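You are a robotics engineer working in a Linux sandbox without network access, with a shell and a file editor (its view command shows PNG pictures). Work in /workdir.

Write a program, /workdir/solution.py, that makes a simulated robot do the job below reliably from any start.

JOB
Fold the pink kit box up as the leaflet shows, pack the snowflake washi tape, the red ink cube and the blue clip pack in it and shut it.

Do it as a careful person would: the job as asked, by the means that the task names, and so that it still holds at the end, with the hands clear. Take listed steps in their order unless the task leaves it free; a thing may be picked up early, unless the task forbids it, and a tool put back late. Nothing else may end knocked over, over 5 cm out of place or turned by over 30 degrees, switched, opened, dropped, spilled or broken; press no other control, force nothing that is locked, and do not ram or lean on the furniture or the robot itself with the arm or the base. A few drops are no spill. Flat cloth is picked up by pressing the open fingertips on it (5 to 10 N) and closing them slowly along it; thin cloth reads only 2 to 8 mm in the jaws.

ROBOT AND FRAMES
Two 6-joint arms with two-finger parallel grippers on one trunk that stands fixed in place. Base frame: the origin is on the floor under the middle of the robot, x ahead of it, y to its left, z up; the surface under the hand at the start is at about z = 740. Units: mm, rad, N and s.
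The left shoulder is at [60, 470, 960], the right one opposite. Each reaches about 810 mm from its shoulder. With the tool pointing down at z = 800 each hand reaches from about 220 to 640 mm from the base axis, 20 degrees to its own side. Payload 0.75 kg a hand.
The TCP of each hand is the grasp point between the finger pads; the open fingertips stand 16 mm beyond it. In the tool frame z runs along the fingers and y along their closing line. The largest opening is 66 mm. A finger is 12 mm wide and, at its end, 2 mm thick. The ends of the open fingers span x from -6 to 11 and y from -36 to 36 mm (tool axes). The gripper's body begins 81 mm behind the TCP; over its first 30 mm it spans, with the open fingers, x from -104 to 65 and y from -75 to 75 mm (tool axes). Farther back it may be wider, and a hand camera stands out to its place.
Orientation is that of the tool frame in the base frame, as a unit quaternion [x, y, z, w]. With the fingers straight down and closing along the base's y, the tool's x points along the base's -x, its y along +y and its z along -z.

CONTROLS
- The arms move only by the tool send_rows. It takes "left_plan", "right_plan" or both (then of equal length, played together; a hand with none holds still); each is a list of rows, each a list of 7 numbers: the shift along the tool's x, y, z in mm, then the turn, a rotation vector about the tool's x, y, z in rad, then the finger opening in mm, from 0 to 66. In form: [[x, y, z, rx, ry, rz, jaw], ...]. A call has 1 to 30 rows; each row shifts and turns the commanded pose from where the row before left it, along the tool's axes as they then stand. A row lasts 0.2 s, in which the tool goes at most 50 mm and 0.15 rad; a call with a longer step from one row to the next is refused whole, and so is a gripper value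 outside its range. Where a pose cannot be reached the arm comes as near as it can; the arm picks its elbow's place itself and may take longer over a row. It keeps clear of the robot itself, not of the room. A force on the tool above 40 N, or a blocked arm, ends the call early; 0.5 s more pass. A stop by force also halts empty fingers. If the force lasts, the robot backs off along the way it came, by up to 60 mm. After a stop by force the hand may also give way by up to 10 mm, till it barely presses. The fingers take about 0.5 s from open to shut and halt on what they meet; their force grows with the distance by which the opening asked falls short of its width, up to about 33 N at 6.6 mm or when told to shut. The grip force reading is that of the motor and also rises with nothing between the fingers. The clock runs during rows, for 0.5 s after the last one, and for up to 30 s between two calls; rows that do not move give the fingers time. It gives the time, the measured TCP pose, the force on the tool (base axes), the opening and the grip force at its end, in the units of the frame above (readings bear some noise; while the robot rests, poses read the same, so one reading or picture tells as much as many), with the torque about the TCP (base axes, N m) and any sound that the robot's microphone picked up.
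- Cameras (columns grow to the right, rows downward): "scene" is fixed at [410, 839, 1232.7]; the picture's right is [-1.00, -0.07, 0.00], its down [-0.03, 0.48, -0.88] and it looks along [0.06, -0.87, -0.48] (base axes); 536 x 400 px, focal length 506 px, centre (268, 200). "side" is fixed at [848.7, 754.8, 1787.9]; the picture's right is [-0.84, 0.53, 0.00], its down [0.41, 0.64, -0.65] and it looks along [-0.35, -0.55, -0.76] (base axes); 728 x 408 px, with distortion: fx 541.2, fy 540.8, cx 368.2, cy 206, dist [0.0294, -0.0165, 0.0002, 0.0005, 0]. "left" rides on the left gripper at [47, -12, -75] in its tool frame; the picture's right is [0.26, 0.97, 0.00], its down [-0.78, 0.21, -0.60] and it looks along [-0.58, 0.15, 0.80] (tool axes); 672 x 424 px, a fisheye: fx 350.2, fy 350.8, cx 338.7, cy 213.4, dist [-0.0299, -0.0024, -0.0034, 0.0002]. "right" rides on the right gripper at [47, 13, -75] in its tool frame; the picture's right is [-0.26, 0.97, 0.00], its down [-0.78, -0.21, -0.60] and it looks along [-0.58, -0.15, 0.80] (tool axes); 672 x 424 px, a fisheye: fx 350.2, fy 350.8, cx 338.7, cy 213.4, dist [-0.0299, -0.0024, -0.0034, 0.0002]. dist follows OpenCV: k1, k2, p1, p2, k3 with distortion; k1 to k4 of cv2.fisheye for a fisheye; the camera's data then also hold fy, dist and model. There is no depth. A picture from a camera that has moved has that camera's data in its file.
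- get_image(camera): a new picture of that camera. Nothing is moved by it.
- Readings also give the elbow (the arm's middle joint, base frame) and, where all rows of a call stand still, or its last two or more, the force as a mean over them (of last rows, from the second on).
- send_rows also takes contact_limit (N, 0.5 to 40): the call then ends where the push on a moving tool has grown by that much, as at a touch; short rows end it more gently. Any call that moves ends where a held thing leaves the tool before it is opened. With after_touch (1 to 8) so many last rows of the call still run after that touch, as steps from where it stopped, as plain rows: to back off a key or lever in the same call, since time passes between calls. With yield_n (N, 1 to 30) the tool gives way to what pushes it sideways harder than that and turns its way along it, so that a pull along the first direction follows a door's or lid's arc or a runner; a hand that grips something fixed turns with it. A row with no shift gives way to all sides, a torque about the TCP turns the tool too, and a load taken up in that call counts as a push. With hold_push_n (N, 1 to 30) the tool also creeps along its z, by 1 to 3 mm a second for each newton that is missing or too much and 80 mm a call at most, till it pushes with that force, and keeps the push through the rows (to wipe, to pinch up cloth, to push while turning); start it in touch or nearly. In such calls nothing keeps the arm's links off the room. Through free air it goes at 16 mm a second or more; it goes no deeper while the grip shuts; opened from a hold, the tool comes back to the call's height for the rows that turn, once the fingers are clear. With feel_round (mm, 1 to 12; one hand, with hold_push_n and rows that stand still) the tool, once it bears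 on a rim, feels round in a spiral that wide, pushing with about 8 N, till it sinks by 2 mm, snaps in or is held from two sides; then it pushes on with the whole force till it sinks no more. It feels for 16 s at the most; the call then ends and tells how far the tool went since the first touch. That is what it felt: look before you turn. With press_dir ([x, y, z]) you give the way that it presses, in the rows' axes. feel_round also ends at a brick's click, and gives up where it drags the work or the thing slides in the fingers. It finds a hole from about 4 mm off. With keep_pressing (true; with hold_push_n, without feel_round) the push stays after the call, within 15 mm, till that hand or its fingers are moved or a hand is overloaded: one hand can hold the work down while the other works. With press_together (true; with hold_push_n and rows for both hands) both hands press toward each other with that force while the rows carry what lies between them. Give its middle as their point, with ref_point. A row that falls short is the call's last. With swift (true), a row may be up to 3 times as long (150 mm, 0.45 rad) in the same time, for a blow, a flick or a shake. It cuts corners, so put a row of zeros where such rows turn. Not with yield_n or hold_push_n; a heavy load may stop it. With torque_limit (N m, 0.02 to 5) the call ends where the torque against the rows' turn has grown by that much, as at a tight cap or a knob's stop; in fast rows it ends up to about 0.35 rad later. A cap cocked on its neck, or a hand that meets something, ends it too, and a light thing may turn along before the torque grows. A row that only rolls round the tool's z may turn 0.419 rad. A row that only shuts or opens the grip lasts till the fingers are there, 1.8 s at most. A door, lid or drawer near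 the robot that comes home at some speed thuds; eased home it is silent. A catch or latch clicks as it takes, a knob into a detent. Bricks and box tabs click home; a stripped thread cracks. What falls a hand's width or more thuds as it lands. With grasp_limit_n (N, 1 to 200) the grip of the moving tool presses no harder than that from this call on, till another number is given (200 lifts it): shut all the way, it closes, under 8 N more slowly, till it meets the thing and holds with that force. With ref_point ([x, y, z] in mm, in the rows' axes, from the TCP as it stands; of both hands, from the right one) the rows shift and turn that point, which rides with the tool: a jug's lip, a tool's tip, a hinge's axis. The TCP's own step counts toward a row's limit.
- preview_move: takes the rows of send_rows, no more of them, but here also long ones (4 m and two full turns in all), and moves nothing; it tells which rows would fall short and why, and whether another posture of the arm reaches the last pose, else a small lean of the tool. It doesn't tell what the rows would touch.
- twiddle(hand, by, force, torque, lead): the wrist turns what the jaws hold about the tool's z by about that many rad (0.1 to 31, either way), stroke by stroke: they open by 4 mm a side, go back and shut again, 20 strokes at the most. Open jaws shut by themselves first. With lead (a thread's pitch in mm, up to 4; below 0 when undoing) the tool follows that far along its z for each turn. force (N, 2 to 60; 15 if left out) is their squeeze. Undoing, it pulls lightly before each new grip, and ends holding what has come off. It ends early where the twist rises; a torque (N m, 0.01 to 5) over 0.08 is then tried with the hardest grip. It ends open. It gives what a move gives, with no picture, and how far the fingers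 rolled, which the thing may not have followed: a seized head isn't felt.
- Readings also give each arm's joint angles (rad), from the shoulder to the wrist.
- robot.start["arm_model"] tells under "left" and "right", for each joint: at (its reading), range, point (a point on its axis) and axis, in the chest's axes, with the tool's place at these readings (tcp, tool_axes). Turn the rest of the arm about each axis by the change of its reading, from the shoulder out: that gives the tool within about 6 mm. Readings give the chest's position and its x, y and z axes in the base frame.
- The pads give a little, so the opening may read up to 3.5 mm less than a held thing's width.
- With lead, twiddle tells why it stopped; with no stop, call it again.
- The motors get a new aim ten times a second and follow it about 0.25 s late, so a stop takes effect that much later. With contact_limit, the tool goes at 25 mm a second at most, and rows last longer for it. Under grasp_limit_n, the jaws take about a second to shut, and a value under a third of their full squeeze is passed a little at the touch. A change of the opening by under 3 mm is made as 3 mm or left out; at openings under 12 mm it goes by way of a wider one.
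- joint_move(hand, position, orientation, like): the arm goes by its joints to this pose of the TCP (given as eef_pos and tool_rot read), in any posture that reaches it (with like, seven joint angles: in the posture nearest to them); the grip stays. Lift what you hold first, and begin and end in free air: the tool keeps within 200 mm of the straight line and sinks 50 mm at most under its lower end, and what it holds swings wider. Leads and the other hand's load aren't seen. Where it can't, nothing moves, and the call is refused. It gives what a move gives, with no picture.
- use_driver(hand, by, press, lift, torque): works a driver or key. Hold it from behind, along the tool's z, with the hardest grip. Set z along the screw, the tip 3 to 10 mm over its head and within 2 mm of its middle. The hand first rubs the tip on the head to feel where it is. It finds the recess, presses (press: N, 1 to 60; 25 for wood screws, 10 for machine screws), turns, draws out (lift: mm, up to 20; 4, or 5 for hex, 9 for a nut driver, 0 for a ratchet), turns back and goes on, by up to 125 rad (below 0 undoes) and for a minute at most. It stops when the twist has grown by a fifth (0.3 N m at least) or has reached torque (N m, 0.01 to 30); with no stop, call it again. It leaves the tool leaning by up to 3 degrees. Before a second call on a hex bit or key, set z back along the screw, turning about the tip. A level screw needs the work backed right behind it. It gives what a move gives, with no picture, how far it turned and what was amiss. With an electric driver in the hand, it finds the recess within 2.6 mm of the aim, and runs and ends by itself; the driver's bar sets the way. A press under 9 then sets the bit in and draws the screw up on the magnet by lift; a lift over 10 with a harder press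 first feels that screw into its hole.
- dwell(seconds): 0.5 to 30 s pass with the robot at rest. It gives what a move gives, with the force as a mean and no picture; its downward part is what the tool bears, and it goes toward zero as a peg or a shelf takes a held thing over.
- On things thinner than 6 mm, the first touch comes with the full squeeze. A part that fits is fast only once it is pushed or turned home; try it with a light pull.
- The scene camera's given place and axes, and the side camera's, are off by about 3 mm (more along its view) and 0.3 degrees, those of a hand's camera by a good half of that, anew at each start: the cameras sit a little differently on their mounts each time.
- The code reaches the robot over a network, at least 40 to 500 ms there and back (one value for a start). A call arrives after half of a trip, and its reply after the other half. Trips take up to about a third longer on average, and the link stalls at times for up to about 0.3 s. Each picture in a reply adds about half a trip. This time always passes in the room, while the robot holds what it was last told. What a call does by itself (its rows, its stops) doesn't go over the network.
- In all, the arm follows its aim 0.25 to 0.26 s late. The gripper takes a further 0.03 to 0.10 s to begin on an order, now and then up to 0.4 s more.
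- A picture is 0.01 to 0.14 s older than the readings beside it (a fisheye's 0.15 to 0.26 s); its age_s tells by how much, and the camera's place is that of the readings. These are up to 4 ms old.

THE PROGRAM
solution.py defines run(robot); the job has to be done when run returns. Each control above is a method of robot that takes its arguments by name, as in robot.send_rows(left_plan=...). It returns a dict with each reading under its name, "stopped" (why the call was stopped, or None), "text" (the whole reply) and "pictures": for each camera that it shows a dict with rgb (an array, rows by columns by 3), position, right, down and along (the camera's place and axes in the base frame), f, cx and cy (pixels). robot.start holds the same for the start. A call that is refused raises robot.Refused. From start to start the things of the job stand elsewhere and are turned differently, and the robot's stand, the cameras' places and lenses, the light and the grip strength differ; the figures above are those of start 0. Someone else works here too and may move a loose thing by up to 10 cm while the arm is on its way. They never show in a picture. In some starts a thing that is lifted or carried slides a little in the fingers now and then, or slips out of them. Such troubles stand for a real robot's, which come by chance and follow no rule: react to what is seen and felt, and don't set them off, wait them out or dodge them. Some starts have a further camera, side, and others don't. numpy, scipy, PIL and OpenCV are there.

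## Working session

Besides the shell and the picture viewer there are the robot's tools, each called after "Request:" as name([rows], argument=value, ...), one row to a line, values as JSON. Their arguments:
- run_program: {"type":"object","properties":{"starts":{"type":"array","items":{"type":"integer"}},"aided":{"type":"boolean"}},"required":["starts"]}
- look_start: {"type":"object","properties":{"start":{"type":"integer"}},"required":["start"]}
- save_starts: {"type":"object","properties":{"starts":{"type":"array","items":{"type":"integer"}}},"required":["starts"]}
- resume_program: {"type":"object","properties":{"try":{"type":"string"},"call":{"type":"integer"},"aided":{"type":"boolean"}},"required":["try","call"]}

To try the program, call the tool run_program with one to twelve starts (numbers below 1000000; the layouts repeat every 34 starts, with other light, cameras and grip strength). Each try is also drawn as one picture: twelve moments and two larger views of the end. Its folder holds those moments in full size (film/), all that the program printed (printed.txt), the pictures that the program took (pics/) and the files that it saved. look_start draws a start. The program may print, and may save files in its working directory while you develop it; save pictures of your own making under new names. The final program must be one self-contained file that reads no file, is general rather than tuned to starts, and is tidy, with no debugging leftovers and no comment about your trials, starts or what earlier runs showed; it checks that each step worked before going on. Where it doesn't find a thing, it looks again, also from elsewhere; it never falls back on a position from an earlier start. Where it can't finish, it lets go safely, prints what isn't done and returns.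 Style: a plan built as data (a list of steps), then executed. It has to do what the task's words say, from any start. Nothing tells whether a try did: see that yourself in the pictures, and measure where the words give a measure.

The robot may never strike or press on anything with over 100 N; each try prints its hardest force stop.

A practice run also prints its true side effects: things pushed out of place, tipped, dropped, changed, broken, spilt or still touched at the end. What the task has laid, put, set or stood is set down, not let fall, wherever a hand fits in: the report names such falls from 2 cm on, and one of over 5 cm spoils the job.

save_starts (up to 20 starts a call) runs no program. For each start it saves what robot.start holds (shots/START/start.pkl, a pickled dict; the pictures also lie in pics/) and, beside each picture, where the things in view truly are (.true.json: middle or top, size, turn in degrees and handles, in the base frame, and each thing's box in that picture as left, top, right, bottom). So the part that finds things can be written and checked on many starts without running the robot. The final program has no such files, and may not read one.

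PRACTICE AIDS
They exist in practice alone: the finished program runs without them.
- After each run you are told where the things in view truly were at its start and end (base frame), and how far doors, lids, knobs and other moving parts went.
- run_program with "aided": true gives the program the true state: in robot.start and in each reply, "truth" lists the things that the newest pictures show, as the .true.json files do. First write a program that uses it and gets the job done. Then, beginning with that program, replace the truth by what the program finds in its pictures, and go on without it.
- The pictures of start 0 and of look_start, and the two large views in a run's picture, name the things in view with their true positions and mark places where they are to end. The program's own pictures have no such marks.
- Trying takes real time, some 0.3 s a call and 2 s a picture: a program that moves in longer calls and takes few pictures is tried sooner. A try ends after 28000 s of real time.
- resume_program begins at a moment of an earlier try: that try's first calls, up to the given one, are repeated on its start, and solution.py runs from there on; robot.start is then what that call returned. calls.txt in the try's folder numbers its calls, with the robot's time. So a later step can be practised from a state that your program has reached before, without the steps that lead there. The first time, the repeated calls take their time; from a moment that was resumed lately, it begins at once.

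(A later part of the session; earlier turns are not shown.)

View /workdir/runs/062_start137/film.png

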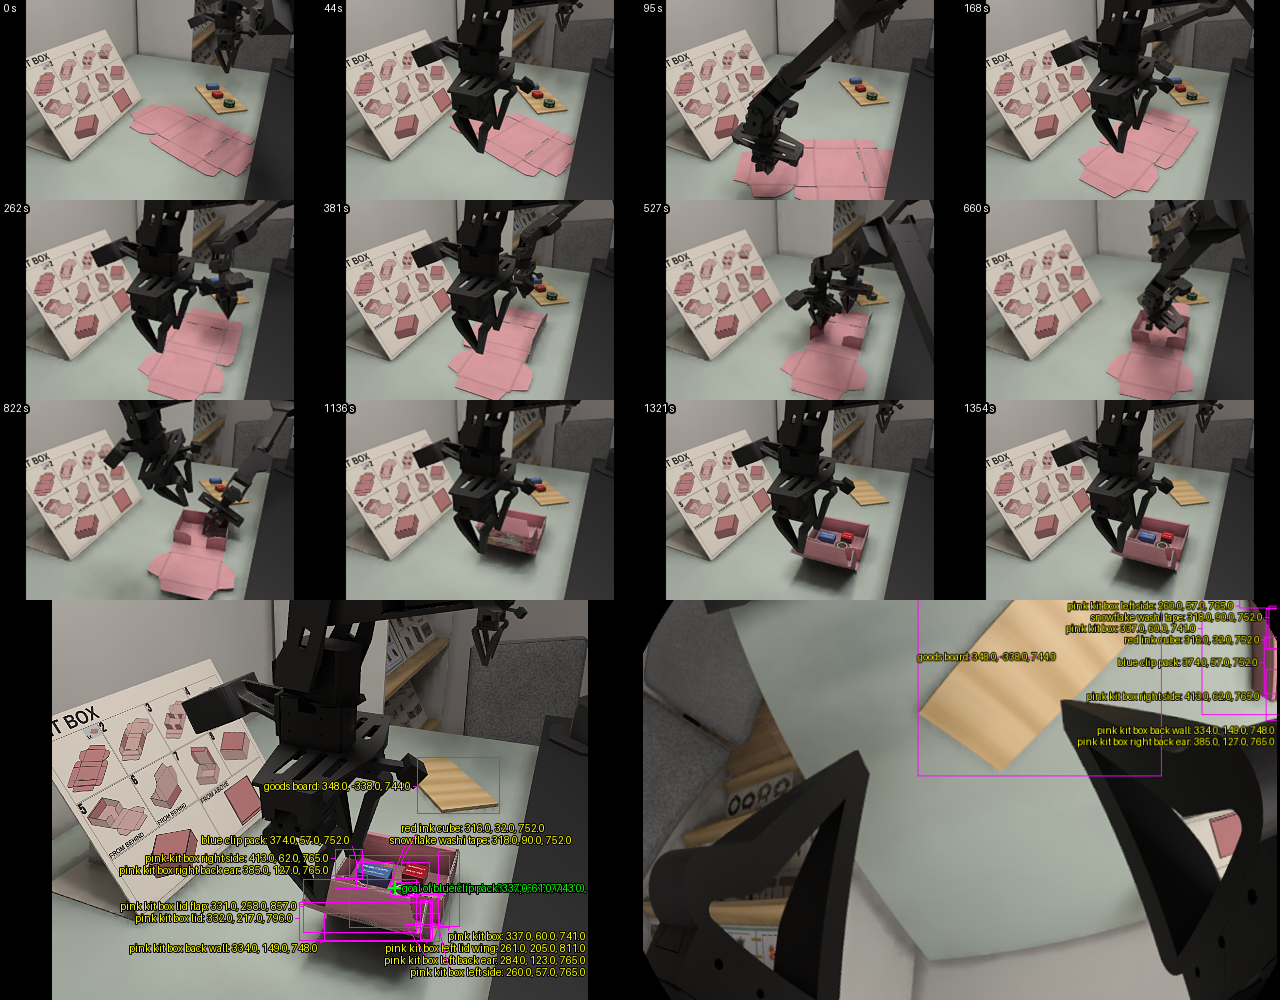

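```bash
cd /workdir && sed -n 420,818p src/f_skills.py
```

```text
        miss = self.belief.place - station
        return max(np.hypot(*miss[:2]), 160 * abs(wrap(miss[2])))

    def bring_box(self, station):
        """Slides the box to a place."""
        for _ in range(14):
            if self.off_station(station) < 13:
                return
            locked = self.belief.angles["inner wall"] > 70
            if not self.survey(*(self.carry_tray if locked else self.tow)(station)):
                self.find_box(reach=250)
        raise Trouble("the box would not slide to its place")

    def overviews(self):
        """Sets of pictures of the table: by the fixed cameras, then from high above by each hand."""
        self.park()
        yield [self.picture(camera) for camera in self.fixed_cameras]
        for hand, ys in (("left", (250, 100)), ("right", (-100, 50))):
            views = [self.take_view(hand, np.array([400, y, TABLE]), 300, (0, 15)) for y in ys]
            self.park()
            yield [view for view in views if view]

    def find_box(self, guesses=({},), reach=130):
        """Looks for the box round its last known place, first from afar and then from near by."""
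        old, states = self.belief.place, [{**self.belief.angles, **guess} for guess in guesses]
        guesses = [{name: state[name] for name in set().union(*guesses)} for state in states]
        turns = np.arange(-45, 50, 5) if self.belief.angles["left side"] > 20 else np.arange(-180, 180, 5)
        for views, reach in zip(self.overviews(), (reach, 330, 450)):
            place, number = search_box(views, states, old[:2], reach, old[2] + np.radians(turns))
            self.belief.expect_place(place, 12)
            self.belief.expect_folds(guesses[number], 12)
            for view in views:
                if view.camera not in HANDS:
                    self.belief.update(view)
            for hand in sorted(HANDS, key=lambda hand: np.linalg.norm(self.at(0, 0, 0) - SHOULDER[hand])):
                if any(self.survey(hand, target, guesses) for target in (self.at(0, 0, 20), self.near_part(hand))):
                    if len(guesses) > 1:
                        self.tell_folds(hand, guesses)
                    return
                self.go(hand, PARKED[hand])
        self.belief.expect_place(old, 12)
        self.belief.expect_folds(guesses[0], 12)
        raise Trouble("the box is not to be seen")

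    def check_pinch(self, hand):
        if self.arms[hand].opening < 0.9:
            raise Trouble("the fingers do not hold the card")

    def plan_pair(self, crease, ways, spots, card, swept=NOTHING, tilts=(-38, -22, 0, 22, 38)):
        """The hand and its attitude for work at a crease, and how the other hand holds the box down: at one of some
        spots of flat card or, with none given, on the front wall."""
        frames, plans = self.belief.frames(), []
        creases = [replace(crease, flip=flip, tilt=tilt).placed(frames) for flip in (1, -1) for tilt in tilts]
        options = [(room(hand, ways(c), card) - abs(c.tilt) / 8, hand, c)
                   for hand in (HANDS if spots else ["left"]) for c in creases]
        points = [self.at(x, y, CARD) for x, y in spots]
        for spare, hand, c in sorted(options, key=lambda option: -option[0])[:4]:
            if not spots:
                hold = self.tray_hold()
                plans.append((room(hand, ways(c), card, [hold]) - abs(c.tilt) / 8, hand, c, hold))
            elif spare > -10:
                rest, hold = self.best_hold(OTHER[hand], points, 20, np.vstack([card, swept]), ways(c))
                plans.append((min(spare, rest), hand, c, hold))
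        spare, hand, crease, hold = max(plans, key=lambda plan: plan[0], default=(-99, None, None, None))
        print('   plan', round(spare), hand, crease and (crease.name, crease.flip, crease.tilt))  #dev
        if spare < -8:
            raise Trouble("there is no room for both hands")
        return hand, crease, hold

    def take_up(self, hand, ready, hold):
        """Brings the hands to work: one waits and looks while the other holds the card down."""
        spot = self.in_box_frame(hold.p)
        self.go(OTHER[hand], PARKED[OTHER[hand]])
        self.go(hand, ready)
        self.confirm_box(hand)
        self.press_down(OTHER[hand], replace(hold, p=self.at(*spot, hold.p[2] - TABLE)))
        self.belief.loosen_place(1.5)
        if not self.look(hand) and self.belief.match < 0.17:
            raise Trouble("the box is not where it was")
        self.folding = True

    def confirm_box(self, hand):
        """Makes sure that the box lies about where it was thought to, looking from elsewhere too if need be,
        and gives the difference."""
        before, way = self.belief.place, self.arms[hand].aim
        self.belief.loosen_place(3)
        if not self.look(hand):
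            seen = self.survey(hand, self.at(0, 0, 20))
            self.go(hand, way)
            if not seen:
                raise Trouble("the box is not where it was")
        if self.off_station(before) > 15:
            raise Trouble("the box has moved")
        return (self.belief.place - before) * [1, 1, 0]

    def let_up(self, hand):
        way = self.arms[hand].aim
        self.move(hand, way.moved(0), way.moved(12 * UP), speed=20)
        self.move(hand, way.moved(-70 * way.R[:, 2]), free=True)

    def find_edge(self, hand, crease, length, reach, force):
        """Sets a fingertip on the table beside a panel and slides it against the edge."""
        arm = self.arms[hand]
        self.touch_down(hand, crease.placed(self.belief.frames()).beside(length))
        crease.origin += UP * np.clip((arm.pose[0] - arm.aim.p)[2], -3, 5)
        self.together(hand, *crease.against(reach, force), speed=20)

    def lift_edge(self, crease, length, force, last, spots):
        """Takes up a flat edge by friction and lays it down again, which starts a fold."""
        frames = self.belief.frames()
        points = card_points(frames) - crease.placed(frames).origin
        swept = points[points @ crease.out > 20] @ turn(np.cross(crease.out, UP) * np.radians(last)).T + crease.origin
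        ways = lambda c: [c.beside(length), c.beside(length).moved(90 * UP)] + c.lifting(length, 0, last)[::-7]
        hand, crease, hold = self.plan_pair(crease, ways, spots, self.card(), swept)
        self.take_up(hand, crease.beside(length).moved(90 * UP), hold)
        arm = self.arms[hand]
        self.find_edge(hand, crease, length, length, force)
        crease.origin += crease.out * np.clip((arm.pose[0] - arm.aim.p) @ crease.out, -6, 6)
        lift = crease.lifting(length, force, last)
        self.together(hand, *lift)
        self.together(hand, *lift[:len(lift) // 3:-2])
        self.together(hand, arm.aim.moved(10 * crease.out), arm.aim.moved(10 * crease.out + 40 * UP))
        self.let_up(OTHER[hand])
        self.go(hand, crease.beside(length).moved(90 * UP))
        self.belief.expect_place(self.belief.place, 4)
        self.belief.expect_fold(crease.name, 15, 10)
        guesses = [{crease.name: a} for a in (3, 20)]
        if not self.look(hand, guesses):
            self.inspect(hand, self.hinge(crease.name), guesses)

    def start_side(self, side):
        """Starts a side's fold: it is held flat while the rest of the blank is tilted up by its far edge."""
        opposite = self.belief.angles[f"{OTHER[side]} side"]
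        length, force = 153 + (47.3 * cos(min(opposite, 16)) if opposite < 45 else 1), 3.5 if 4 < opposite < 45 else 7
        self.lift_edge(Crease(f"{side} side", back=True), length, force, 40, [(-96.5 * MIRROR[OTHER[side]], 0)])

    def start_front_wall(self):
        """Starts the front wall's fold: the tray is held by an ear and tipped over the wall, which lies flat."""
        frames, card = self.belief.frames(), self.card(["left side", "right side"])
        ways = lambda c, along: [c.tipping(along, 0, WIDE).moved(100 * UP),
                                 *[c.tipping(along, a) for a in np.linspace(0, 46, 10)]]
        options = [(Crease("front wall", True, flip, tilt=tilt).placed(frames), along)
                   for flip in (1, -1) for tilt in (-12, 0, 12) for along in (-45, 45)]
        crease, along = max(options, key=lambda option: room("right", ways(*option), card) - abs(option[0].tilt) / 4)
        self.go("left", PARKED["left"])
        self.go("right", ways(crease, along)[0])
        self.confirm_box("right")
        self.folding = True
        ready, *tips = ways(crease.placed(self.belief.frames()), along)
        self.move("right", tips[0].moved(45 * UP, jaw=34), tips[0].moved(0, jaw=34), speed=60, free=True)
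        self.move("right", *tips[:1] * 4)
        self.check_pinch("right")
        self.move("right", *tips, speed=40)
        self.wait(4)
        self.move("right", *tips[::-1], speed=50)
        self.move("right", *[tips[0].moved(0, jaw=26)] * 2, tips[0].moved(45 * UP, jaw=26), ready, free=True)
        self.belief.expect_place(self.belief.place, 6)
        self.belief.expect_fold("front wall", 15, 10)
        self.inspect("right", self.at(0, -90, 10), [{"front wall": a} for a in (3, 20)])

    def fold_up(self, name, length, last, spots):
        """Sweeps a panel that stands off the table over to an angle and holds it there till the crease has set."""
        ways = lambda c: [c.beside(length), c.beside(length).moved(90 * UP)] + c.sweeping(length, 0, 40, last)[::-5]
        hand, crease, hold = self.plan_pair(Crease(name), ways, spots, self.card([name]),
                                            self.swept({name: last}, {name: 0.8 * last}))
        self.take_up(hand, crease.beside(length).moved((length + 43) * UP), hold)
        angle = self.belief.angles[name]
        crease.placed(self.belief.frames())
        if angle < 30:
            self.find_edge(hand, crease, length, length * cos(min(angle, 16)), 7 * 47 / length)
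            sweep = crease.sweeping(length, 7 * 47 / length, angle, last)
        else:
            sweep = crease.sweeping(length, 0, angle - 10, last)
            self.move(hand, sweep[0].moved(8 * crease.out + 40 * UP), sweep[0].moved(8 * crease.out))
        self.together(hand, *sweep)
        self.wait(6)
        self.together(hand, *[way.moved(0) for way in crease.sweeping(length, 0, last / 2, last)[::-3]])
        way = self.arms[hand].aim
        self.together(hand, way.moved(8 * crease.out), way.moved(8 * crease.out + 50 * UP),
                      crease.beside(length).moved((length + 43) * UP))
        self.belief.expect_fold(name, 0.6 * last, 15)
        guesses = [{name: a} for a in (5, 25, 50, 80, 105)]
        seen = self.look(hand, guesses)
        self.let_up(OTHER[hand])
        if not seen:
            self.go(OTHER[hand], PARKED[OTHER[hand]])
            self.inspect(hand, self.hinge(name), guesses)

    def turn_round(self, name, radius, height, last, spots, tilts, upright=None):
        """Pinches a panel along its crease and turns it, while the other hand holds the box down."""
        first, true = self.belief.angles[name], lambda c: replace(c).placed(self.belief.frames())
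        held = lambda c: replace(c).placed(self.frames_with(upright or {}))
        turning = lambda c, first, last, n: [held(c).pinching(radius, a, height) for a in np.linspace(first, last, n)]
        off = lambda way, distance, jaw: way.moved(-distance * way.R[:, 2], jaw=jaw)
        astride = lambda c: true(c).pinching(radius, first, height, 32)
        ways = lambda c: [off(astride(replace(c, tilt=c.tilt / 2)), 75, WIDE), off(astride(c), 30, 32),
                          *turning(c, first, last, 7)]
        hand, crease, hold = self.plan_pair(Crease(name), ways, spots, self.card([PANELS[name][0]]), self.card(), tilts)
        self.take_up(hand, ways(crease)[0], hold)
        turns = turning(crease, first, last, 20)
        self.move(hand, off(astride(crease), 30, 32), astride(crease), speed=60, free=True)
        self.move(hand, turns[0].moved(0, jaw=12), turns[0], turns[0], turns[0])
        self.check_pinch(hand)
        self.move(hand, *turns)
        self.wait(5)
        self.check_pinch(hand)
        self.move(hand, *turning(crease, last, 0.6 * last, 9))
        way = self.arms[hand].aim
        self.move(hand, off(way, 0, 26), off(way, 0, 26), off(way, 40, 26), off(way, 75, WIDE), free=True)
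        self.let_up(OTHER[hand])
        self.belief.expect_fold(name, resting(last), 3)
        return hand

    def fold_ear(self, name):
        side, end = PANELS[name][0], np.sign(PANELS[name][1][1])
        self.turn_round(name, 42, 2, 146, [(0, -end * y) for y in (45, 90, 135)], (-12, 0, 12), {side: 90})
        self.belief.expect_fold(side, self.belief.angles[side], 3)

    def fold_wing(self, name):
        """Folds a wing so far that it springs back to square, and farther each time that it has not. The hand
        bends the flap straight meanwhile."""
        last = self.wing_folds.get(name)
        last = min(170, last + (91 - self.belief.angles[name]) / 0.68) if last else 159
        hand = self.turn_round(name, 32, 33, last, (), (30, 36))
        self.wing_folds[name] = last
        self.belief.expect_fold(name, resting(last), 6)
        self.belief.expect_folds({fold: self.belief.angles[fold] for fold in ("back wall", "lid")}, 4)
        self.belief.expect_fold("lid flap", min(self.belief.angles["lid flap"], 8), 5)
        self.belief.loosen_place(2)
        self.look(hand)
        self.go(hand, PARKED[hand])
        self.inspect(OTHER[hand], self.hinge(name))

    def fold_flap(self, last):
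        """Pinches the flap and bends it while the lid is drawn back."""
        def pinch(c, back, fold, jaw=0.0):
            c = replace(c).placed(self.frames_with({n: self.belief.angles[n] - back for n in ("back wall", "lid")}))
            return replace(c.finger(c.point(17, fold, 0), pitch=fold, gap=0), jaw=jaw)
        off = lambda way, jaw: way.moved(-70 * way.R[:, 2], jaw=jaw)
        start = lambda: (0, self.belief.angles["lid flap"])
        back = (self.belief.angles["back wall"] + self.belief.angles["lid"] - 36) / 2
        bending = lambda c: [pinch(c, *folds) for folds in np.linspace(start(), (back, last), 8)]
        ways = lambda c: [off(bending(c)[0], WIDE)] + bending(c)
        hand, crease, hold = self.plan_pair(Crease("lid flap"), ways, (), self.card(["lid flap", "lid"]), self.card())
        self.take_up(hand, ways(crease)[0], hold)
        self.move(hand, pinch(crease, *start(), 36), speed=80, free=True)
        self.move(hand, *bending(crease)[:1] * 3)
        self.check_pinch(hand)
        self.move(hand, *bending(crease), speed=60)
        self.wait(5)
        eased = pinch(crease, back, 0.56 * last)
        raised = replace(pinch(crease, 2, 0.56 * last, 40), R=eased.R)
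        self.move(hand, pinch(crease, back, 0.8 * last), eased, *[eased.moved(0, jaw=40)] * 2, raised, speed=60)
        self.move(hand, off(raised, WIDE), free=True)
        self.let_up(OTHER[hand])
        for name in ("back wall", "lid"):
            self.belief.expect_fold(name, self.belief.angles[name] - 3, 4)
        self.belief.expect_fold("lid flap", 0.56 * last, 6)
        self.go(hand, PARKED[hand])
        self.inspect(OTHER[hand], self.at(0, 80, 90))

    def crease_wall_top(self):
        """Pinches the inner wall and bends it on the front wall, which gives way outward meanwhile."""
        wall = self.belief.angles["front wall"]
        ways = lambda c: [c.creasing(*folds) for folds in np.linspace((wall, 0), (12, 98), 8)]
        near = lambda c: c.creasing(wall, 0, WIDE).moved(80 * c.ray(wall))
        hand, crease, hold = self.plan_pair(Crease("front wall"), lambda c: [near(c)] + ways(c),
                                            [(0, 92), (0, 135)], self.card(["front wall"]))
        self.take_up(hand, near(crease), hold)
        wall = self.belief.angles["front wall"]
        self.move(hand, crease.placed(self.belief.frames()).creasing(wall, 0, 36), speed=80, free=True)
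        self.move(hand, *[crease.creasing(wall, 0)] * 3)
        self.check_pinch(hand)
        self.move(hand, *ways(crease), speed=50)
        self.wait(5)
        self.move(hand, crease.creasing(25, 80), crease.creasing(32, 55), speed=50)
        self.move(hand, *[crease.creasing(32, 55, 36)] * 2, crease.creasing(32, 55, WIDE).moved(80 * UP))
        self.belief.expect_folds({"front wall": 35, "wall top": 48, "inner wall": 4}, 8)
        self.let_up(OTHER[hand])
        self.inspect(hand, self.at(0, -80, 30))

    def click_home(self, hand, crease, hold):
        """Pinches and rocks the rolled wall, and tells whether its tabs went home. If the tray kicks so hard that
        the move is stopped, the wall stays pinched, or it would spring open, and the other hand holds more lightly."""
        try:
            self.move(hand, *[crease.clicking(pitch) for pitch in (91, 88, 85, 82, 80)])
            self.move(hand, *[crease.clicking(pitch) for pitch in (84, 88, 92, 94, 90)])
        except Trouble:
            if np.linalg.norm(self.arms[hand].pose[0] - crease.clicking(90).p) > 25:
                raise
            self.move(OTHER[hand], replace(hold, push=0.6 * hold.push), speed=30)
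            return False
        return 6 < self.arms[hand].opening < 11

    def roll_over(self):
        """Rolls the inner wall over the front wall and the ears, and pinches it till its tabs click."""
        wall, over = self.belief.angles["front wall"], self.belief.angles["wall top"] + self.belief.angles["inner wall"]
        astride = lambda c: [c.clicking(90, WIDE).moved(z * UP) for z in np.linspace(50, 0, 9)]
        ways = lambda c: c.rolling(wall, over) if over < 140 else astride(c)
        hand, crease, hold = self.plan_pair(Crease("front wall"), lambda c: ways(c)[::-4], [(0, 92)],
                                            self.card(["front wall", "left front ear", "right front ear"]))
        self.take_up(hand, ways(crease)[0].moved(20 * crease.out + 40 * UP), hold)
        roll = ways(crease.placed(self.belief.frames()))
        self.move(hand, roll[0].moved(10 * crease.out), roll[0].moved(0), free=True)
        self.move(hand, *roll[:18])
        for i in range(18, len(roll), 7):
            self.move(hand, *roll[i:i + 7])
            if np.linalg.norm(self.arms[hand].pose[0] - self.arms[hand].aim.p) > 20:
                raise Trouble("the inner wall does not go over the ears")
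        hold = self.arms[OTHER[hand]].aim
        locked = any(self.click_home(hand, crease, hold) for _ in range(3))
        self.move(hand, *[crease.clicking(90, 30)] * 2, crease.clicking(90, 30).moved(80 * UP), free=True)
        self.let_up(OTHER[hand])
        if not locked:
            raise Trouble("the inner wall's tabs did not go home")
        self.belief.expect_folds(LOCKED, 0.5)
        self.inspect(hand, self.at(0, -40, 30))

    def swing_lid(self, last):
        """Holds the tray, stands the back wall up and pushes the lid over to an angle."""
        ways = lambda c: c.swinging(self.belief.angles["back wall"], self.belief.angles["lid"], last)
        ready = lambda c: ways(c)[0].moved(-50 * ways(c)[0].R[:, 2] + 30 * UP)
        poses = lambda c: [ready(c)] + ways(c)[::3] + [c.shutting(91, 88).moved(5 * UP)]
        hand, crease, hold = self.plan_pair(Crease("back wall"), poses, (), self.card(["back wall"]), tilts=(0,))
        self.take_up(hand, ready(crease), hold)
        swing = ways(crease.placed(self.belief.frames()))
        self.move(hand, swing[0].moved(0), free=True)
        for first, end in ((0, 7), (7, 13), (13, len(swing))):
            self.together(hand, *swing[first:end], speed=60)
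            if self.lid_blocked():
                self.leave_lid(crease, swing[:end])
                if first:
                    wing = min(WINGS, key=self.belief.angles.get)
                    self.belief.expect_fold(wing, min(82, self.belief.angles[wing]), 0.3)
                raise Trouble("the lid is blocked on its way")
        return crease, swing

    def lid_blocked(self):
        arm = self.arms["left"]
        return np.linalg.norm(arm.force) > 10 and np.linalg.norm(arm.pose[0] - arm.aim.p) > 6

    def leave_lid(self, crease, swing):
        """Lets the lid spring back on the left hand's finger, and takes the hand away."""
        self.move("left", *[way.moved(0) for way in swing[:1:-1]], swing[2].moved(50 * crease.out + 30 * UP))

    def stand_back_wall(self):
        """Sets the back wall's crease fully and starts the lid's, so that the lid comes to rest nearly upright."""
        crease, swing = self.swing_lid(58)
        self.wait(6)
        self.leave_lid(crease, swing)
        self.let_up("right")
        self.belief.expect_fold("back wall", 48, 4)
        self.belief.expect_fold("lid", 28, 6)
        self.inspect("right", self.at(0, 80, 70))

    def tuck_flap(self, crease, angle):
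        """Pushes the flap in to an angle while the lid comes down, and tells whether it has passed the front wall."""
        backing = lambda lid: replace(crease.shutting(91, lid), push=crease.shutting(91, lid).push - 3 * crease.out)
        self.move("left", crease.shutting(91, 62), speed=30)
        tuck = [crease.on_flap(62, a, 35) for a in np.linspace(40, angle, 18)]
        self.move("right", tuck[0].moved(-25 * crease.out + 10 * UP), tuck[0].moved(0), free=True)
        bearing = [crease.shutting(91, 62).toward(backing(62), share) for share in np.linspace(0, 1, 18)]
        self.play({"right": tuck, "left": bearing})
        for lids in np.arange(63, 78).reshape(3, 5):
            flaps, radii = np.interp(lids, (70, 77), (angle, angle - 10)), np.interp(lids, (68, 77), (35, 19))
            self.play({"left": list(map(backing, lids)), "right": list(map(crease.on_flap, lids, flaps, radii))})
        way = self.arms["right"].aim
        self.play({"left": [crease.shutting(91, 78)], "right": [way.moved(-8 * crease.out + 2 * UP)]})
        self.move("right", way.moved(-30 * crease.out + 5 * UP), way.moved(-30 * crease.out + 40 * UP))
        self.move("left", *[crease.shutting(91, lid) for lid in (80, 84)], speed=30)
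        return not self.lid_blocked()

    def lower_lid(self):
        """Swings the lid down with its wings in the box, and tucks its flap in behind the front wall."""
        crease, swing = self.swing_lid(56)
        self.let_up("right")
        if not any(self.tuck_flap(crease, angle) for angle in (111, 120)):
            self.leave_lid(crease, swing)
            raise Trouble("the flap does not go into the box")
        self.move("left", crease.shutting(91, 88), speed=30)

    def shut_lid(self):
        """Brings the lid down, presses it home and looks that it stays."""
        if self.belief.angles["back wall"] + self.belief.angles["lid"] < 165:
            self.lower_lid()
        else:
            self.go("right", self.tray_hold(-35, 0).moved(45 * UP))
        press = self.tray_hold(-35, 0).moved(1.5 * UP)
        self.move("right", press.moved(35 * UP), press.moved(5 * UP))
        self.move("right", press, press, press, speed=20)
        self.let_up("left")
        self.let_up("right")
        self.belief.expect_folds(SHUT, 12)
        self.go("left", PARKED["left"])
        self.wait(5)
        self.belief.expect_folds(SPRUNG[1], 12)
        self.belief.loosen_place(4)
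        if not self.survey("right", self.at(0, -20, 50), [SHUT] + SPRUNG):
            self.find_box([SHUT] + SPRUNG)
```

```bash
cd /workdir && cat src/g_pack.py && cat dry.py && cat t36.py && cat x10.py && cat harness.py && cat build.sh
```

```text
# ---------------------------------------------------------------- The goods and their board

STOWAGE = np.array([(-69, -51), (69, 59)])
GRIP_HEIGHT, CARRY_HEIGHT, STROKE = 6.0, 70.0, 190.0


class Worker(Folder):
    """What the hands can do with the goods and their board."""

    def __init__(self, robot):
        super().__init__(robot)
        self.board_home = None

    def get_ready(self):
        """Brings the arms to known poses, finds the box, and learns the arms' offsets by looking at it."""
        for hand in ("right", "left"):
            self.jump(hand, PARKED[hand])
        self.find_box(reach=330)
        self.calibrate_arms()
        self.farthest = max(card_points(self.belief.frames()), key=lambda point: point[0])

    def calibrate_arms(self):
        for hand in HANDS:
            self.calibrate(hand)

    def riding(self):
        """The goods that lie on the board."""
        return [name for name in GOODS if name in self.things and self.floor_under(self.things[name]) > TABLE + CARD]

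    def note(self, name, place):
        for good in self.riding() if name == BOARD else ():
            self.things[good] = self.things[good] + (place - self.things[BOARD]) * [1, 1, 0]
        self.things[name] = place

    def spot(self, view, name, span):
        """Looks in a view for a thing round its last known place, and notes where it is if it shows well."""
        place, size = self.things.get(name, np.array([400.0, -100.0, 0.0])), 2 if name == BOARD else 1
        for span, step in ((span if name in self.things else 400, 4 * size), (24 * size, size)):
            floor = TABLE if name == BOARD else self.floor_under(place)
            place, score = match_thing(view, THINGS[name], floor, place, span, step)
        seen = score > (0.33 if view.camera in HANDS else 0.2)
        self.quality = score  #dev
        if seen:
            self.note(name, place)
        return seen

    def look_over(self, name, target, distance, lean):
        """Looks for a thing from above a point with the right hand's camera."""
        self.go("left", PARKED["left"])
        view = self.take_view("right", np.array([*target[:2], TABLE]), distance, (lean, lean + 18))
        seen = view is not None and self.spot(view, name, 160)
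        for other in GOODS if seen and name == BOARD else ():
            if other not in self.packed:
                self.spot(view, other, 80)
        return seen

    def locate(self, name):
        """Finds a thing: near its last known place, else where the fixed cameras show it, else all over the table."""
        distance = 260 if name == BOARD else 150
        near_by = lambda: any(self.look_over(name, self.things[name], distance, lean) for lean in (0, 25))
        if name in self.things and near_by():
            return
        self.park()
        if any(self.spot(self.picture(camera), name, 400) and near_by() for camera in self.fixed_cameras):
            return
        last = self.things.pop(name, None)
        for target in [self.at(0, 0, 0), (400, -100), (400, -320), (300, -200), (500, -200), (400, 80)]:
            if self.look_over(name, target, 260, 10) and near_by():
                return
        if last is not None:
            self.things[name] = last
        raise Trouble(f"the {name} is not to be seen")

    def locate_all(self):
        """Finds the board and the goods that are still to be packed."""
        self.locate(BOARD)
        for name in GOODS:
            if name not in self.things and name not in self.packed:
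                self.locate(name)

    def board_outline(self, place):
        return THINGS[BOARD].outline(place, TABLE)

    def bare_board_under(self, way):
        """Looks from just above a pose whether the fingertips would land on bare board."""
        self.go("left", PARKED["left"])
        self.go("right", way.moved(-80 * way.R[:, 2], jaw=WIDE))
        view = self.picture("right")
        pixels = view.project(way.p + np.mgrid[-9:10:3, -9:10:3, :1].T[0])
        return view.sample(THINGS[BOARD].tint(*view.ratios).astype(np.float32), pixels).mean() > 0.7

    def slide_board(self, shift):
        """Presses on a free part of the board near its middle and slides it one stroke with all that lies on it.
        The fingertips creep on the wood, so the stroke is brisk and they get room ahead."""
        place, riding, board = self.things[BOARD], self.riding(), THINGS[BOARD]
        shift = np.array([*shift, 0]) * min(1, STROKE / np.linalg.norm(shift))
        spots = np.array([(x, y, 0) for x in np.linspace(-42, 42, 7) for y in np.linspace(-60, 60, 9)]) @ rz(place[2]).T
        spots += [*place[:2], TABLE + board.size[2]]
        creep = np.linspace(0, 0.3, 4)
        tracks = spots[:, None] + creep[:, None] * shift
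        gaps = [50 * creep - THINGS[name].margin(self.things[name], tracks) for name in riding]
        free = np.minimum(np.min(gaps + [2 * board.margin(place, tracks)], (0, 2)), 28)
        start = spots[(free - np.linalg.norm(tracks[:, 1, :2] - place[:2], axis=1) / 8).argmax()]
        spare, path = self.plan_drag("right", start, start + shift, 19, riding)
        if spare < -12:
            raise Trouble("there is no room to slide the board")
        if self.bare_board_under(path[0]):
            self.drag("right", path, speed=200)
            self.note(BOARD, place + shift)
        self.locate(BOARD)

    def clear_board(self):
        """Slides the board out of the room that folding takes."""
        self.locate_all()
        if self.board_home is None:
            self.board_home = self.things[BOARD].copy()
        for _ in range(7):
            beyond = self.board_outline(self.things[BOARD])[:, 1].max() - BOARD_LINE
            if beyond < -4:
                return
            self.slide_board([0, -beyond - 18])
        raise Trouble("the board would not slide aside")

    def push_box_clear(self):
        """Pushes the shut box by its front wall till it is out of the board's way."""
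        for _ in range(4):
            short = self.board_outline(self.board_home)[:, 1].max() + 10 - card_points(self.belief.frames())[:, 1].min()
            if short < 0:
                return
            crease, shift = Crease("back wall").placed(self.belief.frames()), (short + 12) * np.array([0.0, 1.0, 0.0])
            ways = [replace(crease.from_front(self.at(0, -72, 24), pitch=pitch), jaw=WIDE)
                    for pitch in (34, 42, 52, 62)]
            paths = [[way.moved(share * shift) for share in np.linspace(0, 1, 4)] for way in ways]
            path = max(paths, key=lambda path: room("right", path, NOTHING))
            self.go("right", path[0].moved(-25 * crease.out + 50 * UP))
            self.move("right", path[0].moved(-25 * crease.out), free=True)
            self.move("right", *path, speed=50)
            self.move("right", path[-1].moved(-25 * crease.out), path[-1].moved(-25 * crease.out + 60 * UP), free=True)
            self.belief.expect_place(self.belief.place + shift, 10)
            if not self.survey("right", self.at(0, -30, 40)):
                self.find_box()
        raise Trouble("the box would not slide out of the board's way")

    def return_board(self):
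        self.locate(BOARD)
        for _ in range(7):
            shift = (self.board_home - self.things[BOARD])[:2]
            if np.linalg.norm(shift) < 20:
                return
            self.slide_board(shift)
        raise Trouble("the board would not slide back")

    def stowed(self, name):
        outline = self.in_box_frame(THINGS[name].outline(self.things[name], 0))
        return ((outline > STOWAGE[0]) & (outline < STOWAGE[1])).all()

    def gripping(self, place, floor, tilt, jaw):
        """The fingers astride a good, closing along the first axis of its place."""
        R = tool_axes(-UP, rz(place[2])[:, 0]) @ ry(np.radians(tilt))
        return Way(np.array([*place[:2], floor + GRIP_HEIGHT]) + 4 * R[:, 2] * abs(sin(tilt)), R, jaw)

    def over(self, way):
        return way.moved((TABLE + CARRY_HEIGHT - way.p[2]) * UP)

    def setting(self, name, flip, tilt, width):
        return self.gripping(self.slot(name) + [0, 0, (flip - 1) * np.pi / 2], TABLE + CARD, tilt, width + 7)

    def plan_packing(self, name):
        """The turn of the hand on a good, its opening, and its flip and tilt in the box, that leave most room."""
        thing, place, card, plans = THINGS[name], self.things[name], self.card([name]), []
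        width = thing.size[0]
        for spin in np.radians(np.arange(0, 360, 30 if thing.round else 90 if width == thing.size[1] else 180)):
            for tilt in (0, -14, 14):
                take = self.gripping(place + [0, 0, spin], self.floor_under(place), tilt, width)
                closing = lambda jaw: [replace(take, jaw=part) for part in np.linspace(width, jaw, 5)]
                spare, jaw = max((min(room("right", closing(jaw), card), 8) + (jaw - width) / 8, jaw)
                                 for jaw in (min(WIDE, width + 26), width + 16, width + 9))
                for flip in (1, -1):
                    put = self.setting(name, flip, tilt, width)
                    route = [self.over(take).toward(self.over(put), share) for share in np.linspace(0, 1, 6)]
                    rest = min(room("right", [put] + route, card), 8)
                    effort = abs(tilt) / 4 + np.linalg.norm(rotvec(take.R.T @ put.R))
                    plans.append((spare + rest - effort, spin, jaw, flip, tilt))
        spare, *plan = max(plans)
        print('   plan', round(spare), np.round(plan, 1))  #dev
        if spare < -25:
            raise Trouble(f"the {name} is out of reach")
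        return plan

    def look_at_grip(self, name, way):
        """Looks for a good in the attitude of gripping it, from a little aside, where its top does not glare."""
        self.go("right", self.over(way).moved(16 * UP + 25 * way.R[:, 0], jaw=WIDE))
        if not self.spot(self.picture("right"), name, 48):
            self.locate(name)

    def pick(self, name):
        """Takes a good once a look from just above shows it where it was thought to be."""
        for _ in range(4):
            (spin, jaw, flip, tilt), before = self.plan_packing(name), self.things[name]
            take = lambda place: self.gripping(place + [0, 0, spin], self.floor_under(place), tilt, jaw)
            self.look_at_grip(name, take(before))
            place = self.things[name]
            period = np.pi / 2 if THINGS[name].size[0] == THINGS[name].size[1] else np.pi
            place[2] -= period * np.round((place[2] - before[2]) / period)
            if np.linalg.norm((place - before)[:2]) < 10 and abs(place[2] - before[2]) < 0.25:
                break
        way = take(place)
        self.go("right", self.over(way))
        self.move("right", way.moved(25 * UP), way.moved(4 * UP), way, speed=60, free=True)
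        self.taken_from = way
        del self.things[name]
        self.move("right", *[way.moved(0, jaw=0)] * 6, grasp_limit_n=13)
        self.move("right", self.over(way).moved(0, jaw=0), speed=80)
        return flip, tilt

    def check_load(self, name):
        if self.arms["right"].opening < 12:
            self.things[name], self.taken_from = np.array([*self.arms["right"].aim.p[:2], 0.0]), None
            raise Trouble(f"the {name} is not in the fingers")

    def lower(self, way):
        """Lowers what the right hand holds, and tells whether it came all the way down."""
        shut = way.moved(0, jaw=0)
        self.move("right", self.over(shut), shut.moved(15 * UP), speed=70)
        self.move("right", shut, speed=25)
        return self.arms["right"].pose[0][2] < way.p[2] + 10

    def let_go(self, way):
        self.move("right", way, way, way, grasp_limit_n=200)
        self.taken_from = None
        self.move("right", way.moved(25 * UP), self.over(way), speed=70)

    def box_below(self):
        """Looks past what the right hand holds, from higher up if need be, whether the box is where it was."""
        before, way = self.belief.place, self.arms["right"].aim
        self.belief.loosen_place(3)
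        for lift in (0, 35, 70):
            if lift:
                self.move("right", way.moved(lift * unit(UP - [0, 0.5, 0])), speed=80)
            view, (tips, R) = self.picture("right"), self.arms["right"].pose
            view.hide(tips + np.array([(x, y, z) for x in (-32, 32) for y in (-28, 28) for z in (-18, 10)]) @ R.T)
            if self.belief.update(view):
                return self.off_station(before) < 15
        return False

    def pack(self, name):
        """Moves a good to its slot in the box and looks that it lies clear of where the wings and the flap will go."""
        self.locate_all()
        flip, tilt = self.pick(name)
        put = lambda: self.setting(name, flip, tilt, self.arms["right"].opening + 1)
        self.check_load(name)
        self.move("right", self.over(put()).moved(0, jaw=0), speed=110)
        self.check_load(name)
        if not self.box_below():
            raise Trouble("the box is not where it was")
        self.check_load(name)
        way = put()
        if not self.lower(way):
            raise Trouble(f"the {name} does not come down on the box's floor")
        self.let_go(way)
        self.things[name] = self.slot(name)
        self.look_at_grip(name, way)
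        if not self.stowed(name):
            raise Trouble(f"the {name} does not lie in its slot")
        self.packed.append(name)
        del self.things[name]

    def back_off(self):
        """Sets down what is carried, lets go of the card and takes both hands away."""
        if self.taken_from is not None:
            way, back = self.arms["right"].aim, self.taken_from
            self.move("right", way.moved(max(0.0, TABLE + CARRY_HEIGHT - way.p[2]) * UP))
            self.lower(back)
            self.let_go(back)
        for hand in sorted(HANDS, key=lambda hand: -self.arms[hand].aim.push[2]):
            way = self.arms[hand].aim
            if way.p[2] < TABLE + 60 or hand_distance(way, self.card()) < 40:
                way = way.moved(0, jaw=way.jaw if way.push[2] < -5 else max(way.jaw, 26))
                retreat = [way.moved(far * unit(UP * 0.5 - way.R[:, 2])) for far in (20, 45, 70)]
                self.move(hand, way, way, *[way for way in retreat if strain(hand, [way]) < 0.15], speed=60, free=True)
        self.park()
"dry run of the whole plan from true layouts: perfect arms, no pictures.  python dry.py [-n STEPS] STARTS"
from off import *
import os
N={'snowflake washi tape':'washi tape','red ink cube':'ink cube','blue clip pack':'clip pack'}
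OUT=[]
def _p(*a):
    t=' '.join(map(str,a)).strip()
    if t.startswith('plan') and float(t.split()[1])>=int(os.environ.get('LIM',0)) or t.startswith('re-anchor'): return
    OUT.append(t[:90])
import builtins,off;_print=builtins.print;off.print=_p
class FakeRobot:
    class Refused(Exception): pass
def _play(b,steps,free=False,**o):
    f=sys._getframe(1)
    while f.f_code.co_name in('move','together'): f=f.f_back
    for h,ways in steps.items():
        a=b.arms[h];s=strain(h,ways)
        if s>0.03: OUT.append(f'STRAIN {h} {s:.2f} {f.f_code.co_name}:{f.f_lineno}')
        for w in ways: a.rows_to(w)
        a.q=a.q_aim.copy();a.opening=max(a.aim.jaw,30 if b.taken_from else 8.4 if f.f_code.co_name=='roll_over' else 2.0)
    b.rows+=max(map(len,steps.values()))
def _jump(b,h,way):
    a=b.arms[h];a.q=a.q_aim=inverse(h,way.p,way.R);a.assume_command(a.q,"exact");a.aim=way
Body.play=_play;Body.jump=_jump;Body.picture=lambda b,c:None;Body.wait=lambda b,s:None;Body.look=lambda b,c,g=None:True;Worker.check_load=lambda b,n:setattr(b.arms["right"],"opening",THINGS[n].size[0]-1.5)
Belief.update=lambda B,v,g=[{}]:bool([B.expect_folds(g[0],1) if 'lid flap' in g[0] else 0])
class _V:
    def hide(s,p): pass
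Body.picture=lambda b,c:_V()
def _fb(b,g=[{}],reach=0):
    for k,a in g[0].items(): b.belief.expect_fold(k,a,1)
    b.park()
Worker.bare_board_under=lambda b,w:True;Worker.find_box=_fb;Worker.spot=lambda b,v,n,s:True
_tow=Folder.tow
def tow(b,g):
    r=_tow(b,g);b.tows.append(b.belief.place);return r
Folder.tow=tow
def make(s):
    r=FakeRobot();r.start=shot(s);b=Worker(r);T=truth(s);b.rows=0;b.tows=[];b.belief.x[:24]=0
    a,m,c=(np.array(T[n]['centre'][:2]) for n in N);B=T['pink kit box']
    b.things={N[n]:np.array([*T[n]['centre'][:2],np.radians(T[n].get('yaw',0))]) for n in N};b.things[BOARD]=np.array([*(a+c+m)/3,np.arctan2(*(c-a)[::-1])-np.pi/2])
    b.belief.expect_place((*B['centre'][:2],np.radians(B['yaw'])),1);return b
if __name__=='__main__':
    A=sys.argv[1:];n=len(PLAN)
    if A[0]=='-n': n=int(A[1]);A=A[2:]
    for s in map(int,A):
        b=make(s);t=time.time();o=[]
        for i,st in enumerate(PLAN[:n]):
            OUT.clear();k=len(b.tows);ok=carry_out(b,st)
            if OUT or len(b.tows)>k or not ok: o.append(f"[{i}{'' if ok else ' FAILED'}] "+(f'tows {len(b.tows)-k} ' if len(b.tows)>k else '')+'; '.join(OUT[:5]))
            if not ok: break
        _print(s,f'rows {b.rows} cpu {time.time()-t:.0f}',' '.join(o),flush=True)
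"slot study: finger clearance to card, by slot and closing direction, in real pre-packing states"
import sys;sys.argv=sys.argv[:1]+['x']
from dry import *
import dry
def load(f):
    d=pickle.load(open(f,'rb'));b=make(0);B=b.belief
    ang={k:t['now'] for k,t in d['T'].items() if 'now' in t}
    B.expect_place(FAR,1)
    for k,a in ang.items():
        if k in HINGES: B.expect_fold(k,a,1)
    b.things={};return b,ang
def clear(b,name,slot,others=()):
    SLOTS[name]=slot;b.packed=list(others);card=b.card([name]);best=[]
    for flip in (1,-1):
        for tilt in (0,-14,14):
            w=b.setting(name,flip,tilt,THINGS[name].size[0]);s=strain('right',[w,b.over(w)])
            best.append((hand_distance(w,card)-abs(tilt)/8-(99 if s>0 else 0),flip,tilt))
    return max(best)
if __name__=='__main__':
    b,ang=load('runs/053_start36/ck_21.pkl');dry._print({k:round(a) for k,a in ang.items()})
    for name,a in (('washi tape',90),('ink cube',0),('ink cube',90),('clip pack',90),('clip pack',0)):
        dry._print(name,a,'x',list(range(-44,45,8)))
        for y in range(39,-30,-6):
            dry._print(f'{y:4d}',' '.join(f'{max(-9,clear(b,name,(x,y,a))[0]):3.0f}' for x in range(-44,45,8)))
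_line=Arm.line;ONCE=[1]
_pl0=Body.play
def _pl3(b,steps,free=False,**o):
    f=_sys._getframe(2)
    if f.f_code.co_name=='click_home' and ONCE:
        ONCE.pop();h=b.arms['left'].aim
        steps={**steps,'left':[replace(h,push=-f_*UP) for f_ in (35,60,75)]}
    _pl0(b,steps,free,**o)
Body.play=_pl3
def run(robot):
    drive(robot,14,15,'/workdir/runs/059_start126/ck_14.pkl')

# ================= dev harness
import pickle,os,builtins,traceback,sys as _sys,time as _time
np.set_printoptions(precision=1,suppress=True,linewidth=200)
_LOG=open('log.txt','a')
def print(*a,**k):
    builtins.print(*a,**k,file=_LOG,flush=True)
    if a and str(a[0]).startswith(('Not done','The box is')): builtins.print(str(a[0])[:70])
def _short(n): return 'flap' if n=='lid flap' else 'lid' if n=='lid' else ''.join(w[0] for w in n.split())
LAST={};TN={'washi tape':'snowflake washi tape','ink cube':'red ink cube','clip pack':'blue clip pack','board':'goods board'}
class Spy:
    def __init__(s,robot,n=0): s.r=robot;s.start=robot.start;s.Refused=robot.Refused;s.n=n;s.T={};s.t=0;s.note(robot.start)
    def note(s,r):
        s.t=r.get('t',s.t);s.last=r
        for t in r.get('truth',[]): s.T[t['name'].replace('pink kit box ','')]=t
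    def __getattr__(s,name):
        f=getattr(s.r,name)
        def g(**k):
            s.n+=1;r=f(**k);s.note(r)
            extra=[l for l in r['text'].split('\n') if not l.startswith(('left_','right_','t:','chest','truth'))and l.strip()]
            if name!='get_image' and (r['stopped'] or any(w in ' '.join(extra) for w in('short','ound','click','commanded','heard'))): print('   !',s.n,' | '.join(e for e in extra if 'joints allow' not in e)[:230])
            return r
        return g
def show(body,tag,hand=None):
    s=body.robot;b=s.T.get('pink kit box');B=body.belief;o=f"{s.n} {tag}"
    if b: o+=f" {b['centre'][0]:.0f},{b['centre'][1]:.0f},{b['yaw']:.0f} "+(f"z{b['centre'][2]-741:.0f} t{b['tilt']} " if b['centre'][2]>742.5 else '')+' '.join(f"{_short(n)}={t['now']:.0f}" for n,t in s.T.items() if 'now' in t and abs(t['now']-LAST.get(n,0))>0.9)
    LAST.update({n:t['now'] for n,t in s.T.items() if 'now' in t and abs(t['now']-LAST.get(n,0))>0.9})
    if hand:
        a=body.arms[hand];R=rz(B.place[2]);f=lambda v:','.join(f'{x:.0f}' for x in v);o+=f" |@{f(R.T@(a.pose[0]-[*B.place[:2],740]))} e {f(R.T@(a.pose[0]-a.aim.p))} F {f(R.T@a.force)} o{a.opening}"
    print(o)
def overlay(v,frames,span=4):
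    im=v.rgb.copy();i,p,_,_=visible_edges(frames,v.eye)
    for u in v.project(p):
        if abs(u).max()<2000: cv2.circle(im,tuple((u*8).astype(int)),7,(0,0,255),-1,cv2.LINE_AA,3)
    i,p,m,g,n=v.card_edges(frames,span)
    for u,mm in zip(v.project(p),m): cv2.circle(im,tuple((u*8).astype(int)),8,(0,200,0) if abs(mm)<1.5 else (255,120,0),-1,cv2.LINE_AA,3)
    return im
_update=Belief.update;SPY=[None]
def _upd(B,view,guesses=({},)):
    pre=(B.x.copy(),B.P.copy());ok=_update(B,view,guesses);s=SPY[0];n=s.n;tag=f'{n:04d}_{view.camera}'
    bad=' '.join(f"{_short(k)}={a:.0f}"+(f"/{s.T[k]['now']:.0f}" if k in s.T else '') for k,a in B.angles.items() if (abs(a-s.T[k]['now'])>(1.5 if 'wing' in k else 4.5) if k in s.T else abs(a)>3))
    pic=dict(view.data);pic['rgb']=cv2.imencode('.png',view.rgb)[1]
    if not ok or any(abs(a-s.T[k]['now'])>8 for k,a in B.angles.items() if k in s.T) or B.quality[0]<0.68*B.quality[1]:
        pickle.dump(dict(camera=view.camera,pic=pic,x=pre[0],P=pre[1],mounts=B.mounts,guesses=guesses,T=dict(s.T)),open(f'look_{tag}.pkl','wb'))
    cv2.imwrite(f'ov_{tag}.jpg',overlay(view,B.frames())[...,::-1])
    b=s.T.get('pink kit box');e=np.array([*(B.place[:2]-b['centre'][:2]),np.degrees(wrap(B.place[2]-np.radians(b['yaw'])))]) if b else B.place*[1,1,57.3]
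    print(f"   look {n} {view.camera} {'ok' if ok else 'FAIL'} {B.quality[0]}/{B.quality[1]} s{B.surprise:.0f} {e} {bad}");return ok
Belief.update=_upd
_spot=Worker.spot
def _sp(b,view,name,span):
    ok=_spot(b,view,name,span);t=b.robot.T.get(TN[name]);p=b.things.get(name)
    e=np.array([*(p[:2]-t['centre'][:2]),np.degrees(p[2])-t.get('yaw',0)]) if t and ok else p
    if ok:
        im=view.rgb.copy();fl=TABLE if name==BOARD else b.floor_under(p)
        for z in(fl,fl+THINGS[name].size[2]): cv2.polylines(im,[np.clip(view.project(THINGS[name].outline(p,z)),-999,2000).round().astype(np.int32)],True,(255,255,0))
        cv2.imwrite(f'ov_{b.robot.n:04d}_{name.split()[-1]}.jpg',im[...,::-1])
    print(f"   spot {b.robot.n} {view.camera} {name} {'ok' if ok else 'FAIL'} {b.quality:.2f} {e}",t and [round(c) for c in t['centre']]);return ok
Worker.spot=_sp
def save(body,tag):
    A={h:{k:(vars(v) if k=='aim' else v) for k,v in vars(a).items() if k!='belief'} for h,a in body.arms.items()}
    rest={k:v for k,v in vars(body).items() if k not in('robot','belief','arms','taken_from')}
    pickle.dump(dict(B=vars(body.belief),A=A,rest=rest,n=body.robot.n,T=body.robot.T),open(f'ck_{tag}.pkl','wb'))
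def begin(robot,ck=None):
    if not ck:
        SPY[0]=Spy(robot);return _Worker(SPY[0])
    d=pickle.load(open(ck,'rb'));b=_Worker.__new__(_Worker);b.things={};b.taken_from=None;b.folding=False;b.wing_folds={};b.packed=[];vars(b).update(d['rest']);SPY[0]=b.robot=Spy(robot,d['n']);b.robot.T={**d['T'],**b.robot.T}
    b.belief=Belief.__new__(Belief);vars(b.belief).update(d['B']);b.arms={}
    for h,v in d['A'].items():
        a=b.arms[h]=Arm.__new__(Arm);vars(a).update(v);a.aim=Way(**v['aim']);a.belief=b.belief
    return b
_play=Body.play;QUIET={'touch_down','let_up'}
def _pl(b,steps,free=False,**o):
    f=_sys._getframe(1)
    while f.f_code.co_name in('move','play','_pl','_pl3','together','rise'): f=f.f_back
    try: _play(b,steps,free,**o)
    finally:
        if not free and f.f_code.co_name not in QUIET: show(b,f"{f.f_code.co_name[:9]}:{f.f_lineno} {list(steps)[0][0]}",list(steps)[0])
Body.play=_pl
_carry=carry_out;_Worker=Worker;_run=run;_ALL=list(PLAN);_T0=_time.time()
def carry_out(b,step):
    if _sys._getframe(1).f_code.co_name!='run': return _carry(b,step)
    i=next(k for k,s in enumerate(_ALL) if s is step);save(b,i);print(f'== {i} {step.what}: call {b.robot.n} t {b.robot.t:.0f} real {_time.time()-_T0:.0f}')
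    ok=_carry(b,step);show(b,'-> '+('done' if ok else 'FAILED'))
    if step is PLAN[-1]: save(b,i+1)
    return ok
def drive(robot,first=0,last=99,ck=None,prepare=None):
    global Worker
    b=begin(robot,ck);PLAN[:]=_ALL[first:last];Worker=lambda robot:b
    if prepare: prepare(b)
    try: _run(robot)
    except Exception: print(traceback.format_exc());builtins.print(traceback.format_exc()[-400:])
    print(f'== end: call {b.robot.n} t {b.robot.t:.0f} real {_time.time()-_T0:.0f}',' '.join(f"{_short(n)}={t['now']:.0f}" for n,t in b.robot.T.items() if 'now' in t))
#!/bin/bash
cd /workdir; python - "$@" <<'P'
import sys,glob
parts=[open(f).read().rstrip()+'\n' for f in sorted(glob.glob('src/*.py'))]
s='\n\n'.join(parts)
if len(sys.argv)==1: s='\n'.join(l for l in s.split('\n') if not l.endswith('#dev'))
s+=''.join('\n'+open(f).read() for f in sys.argv[1:])
open('solution.py','w').write(s);compile(s,'solution.py','exec');print(len(s.split('\n')),'lines')
P
```

```bash
cd /workdir && ls runs/062_start137/pics | grep png | tail -75 | tr '\n' ' '; cat sheet.py; grep -n "get_image" runs/062_start137/calls.txt | tail -70 | awk '{printf "%s@%s ", $1,$2}'
```

```text
335_right.png 340_right.png 353_right.png 361_right.png 364_right.png 369_right.png 378_right.png 384_right.png 388_right.png 398_right.png 401_right.png 406_right.png 418_right.png 421_left.png 426_left.png 437_left.png 440_left.png 446_left.png 456_left.png 463_left.png 468_left.png 478_right.png 482_right.png 488_right.png 491_left.png 496_left.png 507_left.png 510_right.png 513_left.png 518_left.png 529_left.png 532_right.png 535_left.png 540_left.png 552_right.png 555_right.png 561_right.png 563_right.png 565_right.png 571_right.png 577_right.png 580_right.png 582_right.png 584_right.png 586_right.png 592_right.png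 598_right.png 600_right.png 602_right.png 608_right.png 614_right.png 617_right.png 623_right.png 626_left.png 631_left.png 640_left.png 643_right.png 647_left.png 652_left.png 663_right.png 667_scene.png 668_side.png 670_left.png 673_scene.png 674_side.png 676_left.png 679_scene.png 680_side.png 682_left.png 685_scene.png 686_side.png 688_left.png 691_scene.png 692_side.png 694_left.png import sys,glob,numpy as np
from PIL import Image,ImageDraw
d=sorted(glob.glob('runs/*'))[-1] if len(sys.argv)<2 or sys.argv[1]=='-' else glob.glob(f'runs/{sys.argv[1]}*')[0]
fs=[f for f in sorted(glob.glob(d+'/pics/*.png')) if '/000' not in f]
if len(sys.argv)>2: fs=[f for f in fs if any(k in f.split('/')[-1] for k in sys.argv[2].split(','))]
w,h=(560,353);n=3
W=Image.new('RGB',(w*n,h*((len(fs)+n-1)//n)))
for j,f in enumerate(fs):
    im=Image.open(f).convert('RGB');im.thumbnail((w,h));ImageDraw.Draw(im).text((3,3),f.split('/')[-1],fill=(255,255,0));W.paste(im,((j%n)*w,(j//n)*h))
W.save('v/a.png');print(d,len(fs))
325:325@663.8 334:334@684.1 339:339@700.2 343:343@706.8 353:353@728.9 356:356@735.4 360:360@743.5 372:372@767.0 375:375@775.8 379:379@783.3 390:390@802.3 393:393@809.6 398:398@822.1 408:408@852.0 414:414@869.2 419:419@879.5 429:429@908.6 432:432@918.2 438:438@930.4 441:441@940.2 446:446@950.8 456:456@979.1 459:459@986.6 462:462@993.4 467:467@1004.2 477:477@1032.7 480:480@1042.3 483:483@1049.3 488:488@1059.7 499:499@1087.4 502:502@1092.4 508:508@1103.3 510:510@1107.1 512:512@1112.4 518:518@1124.0 524:524@1132.1 526:526@1136.6 528:528@1140.8 530:530@1143.0 532:532@1145.3 538:538@1157.8 544:544@1165.7 546:546@1170.0 548:548@1174.2 554:554@1187.2 560:560@1194.7 562:562@1201.2 568:568@1213.1 571:571@1220.9 576:576@1231.4 585:585@1255.3 588:588@1262.4 591:591@1269.0 596:596@1279.5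 607:607@1306.9 611:611@1312.5 612:612@1312.6 614:614@1316.5 617:617@1321.0 618:618@1321.2 620:620@1325.0 623:623@1329.6 624:624@1329.7 626:626@1333.6 629:629@1337.9 630:630@1338.1 632:632@1342.0 635:635@1346.3 636:636@1346.5 638:638@1350.4 
```

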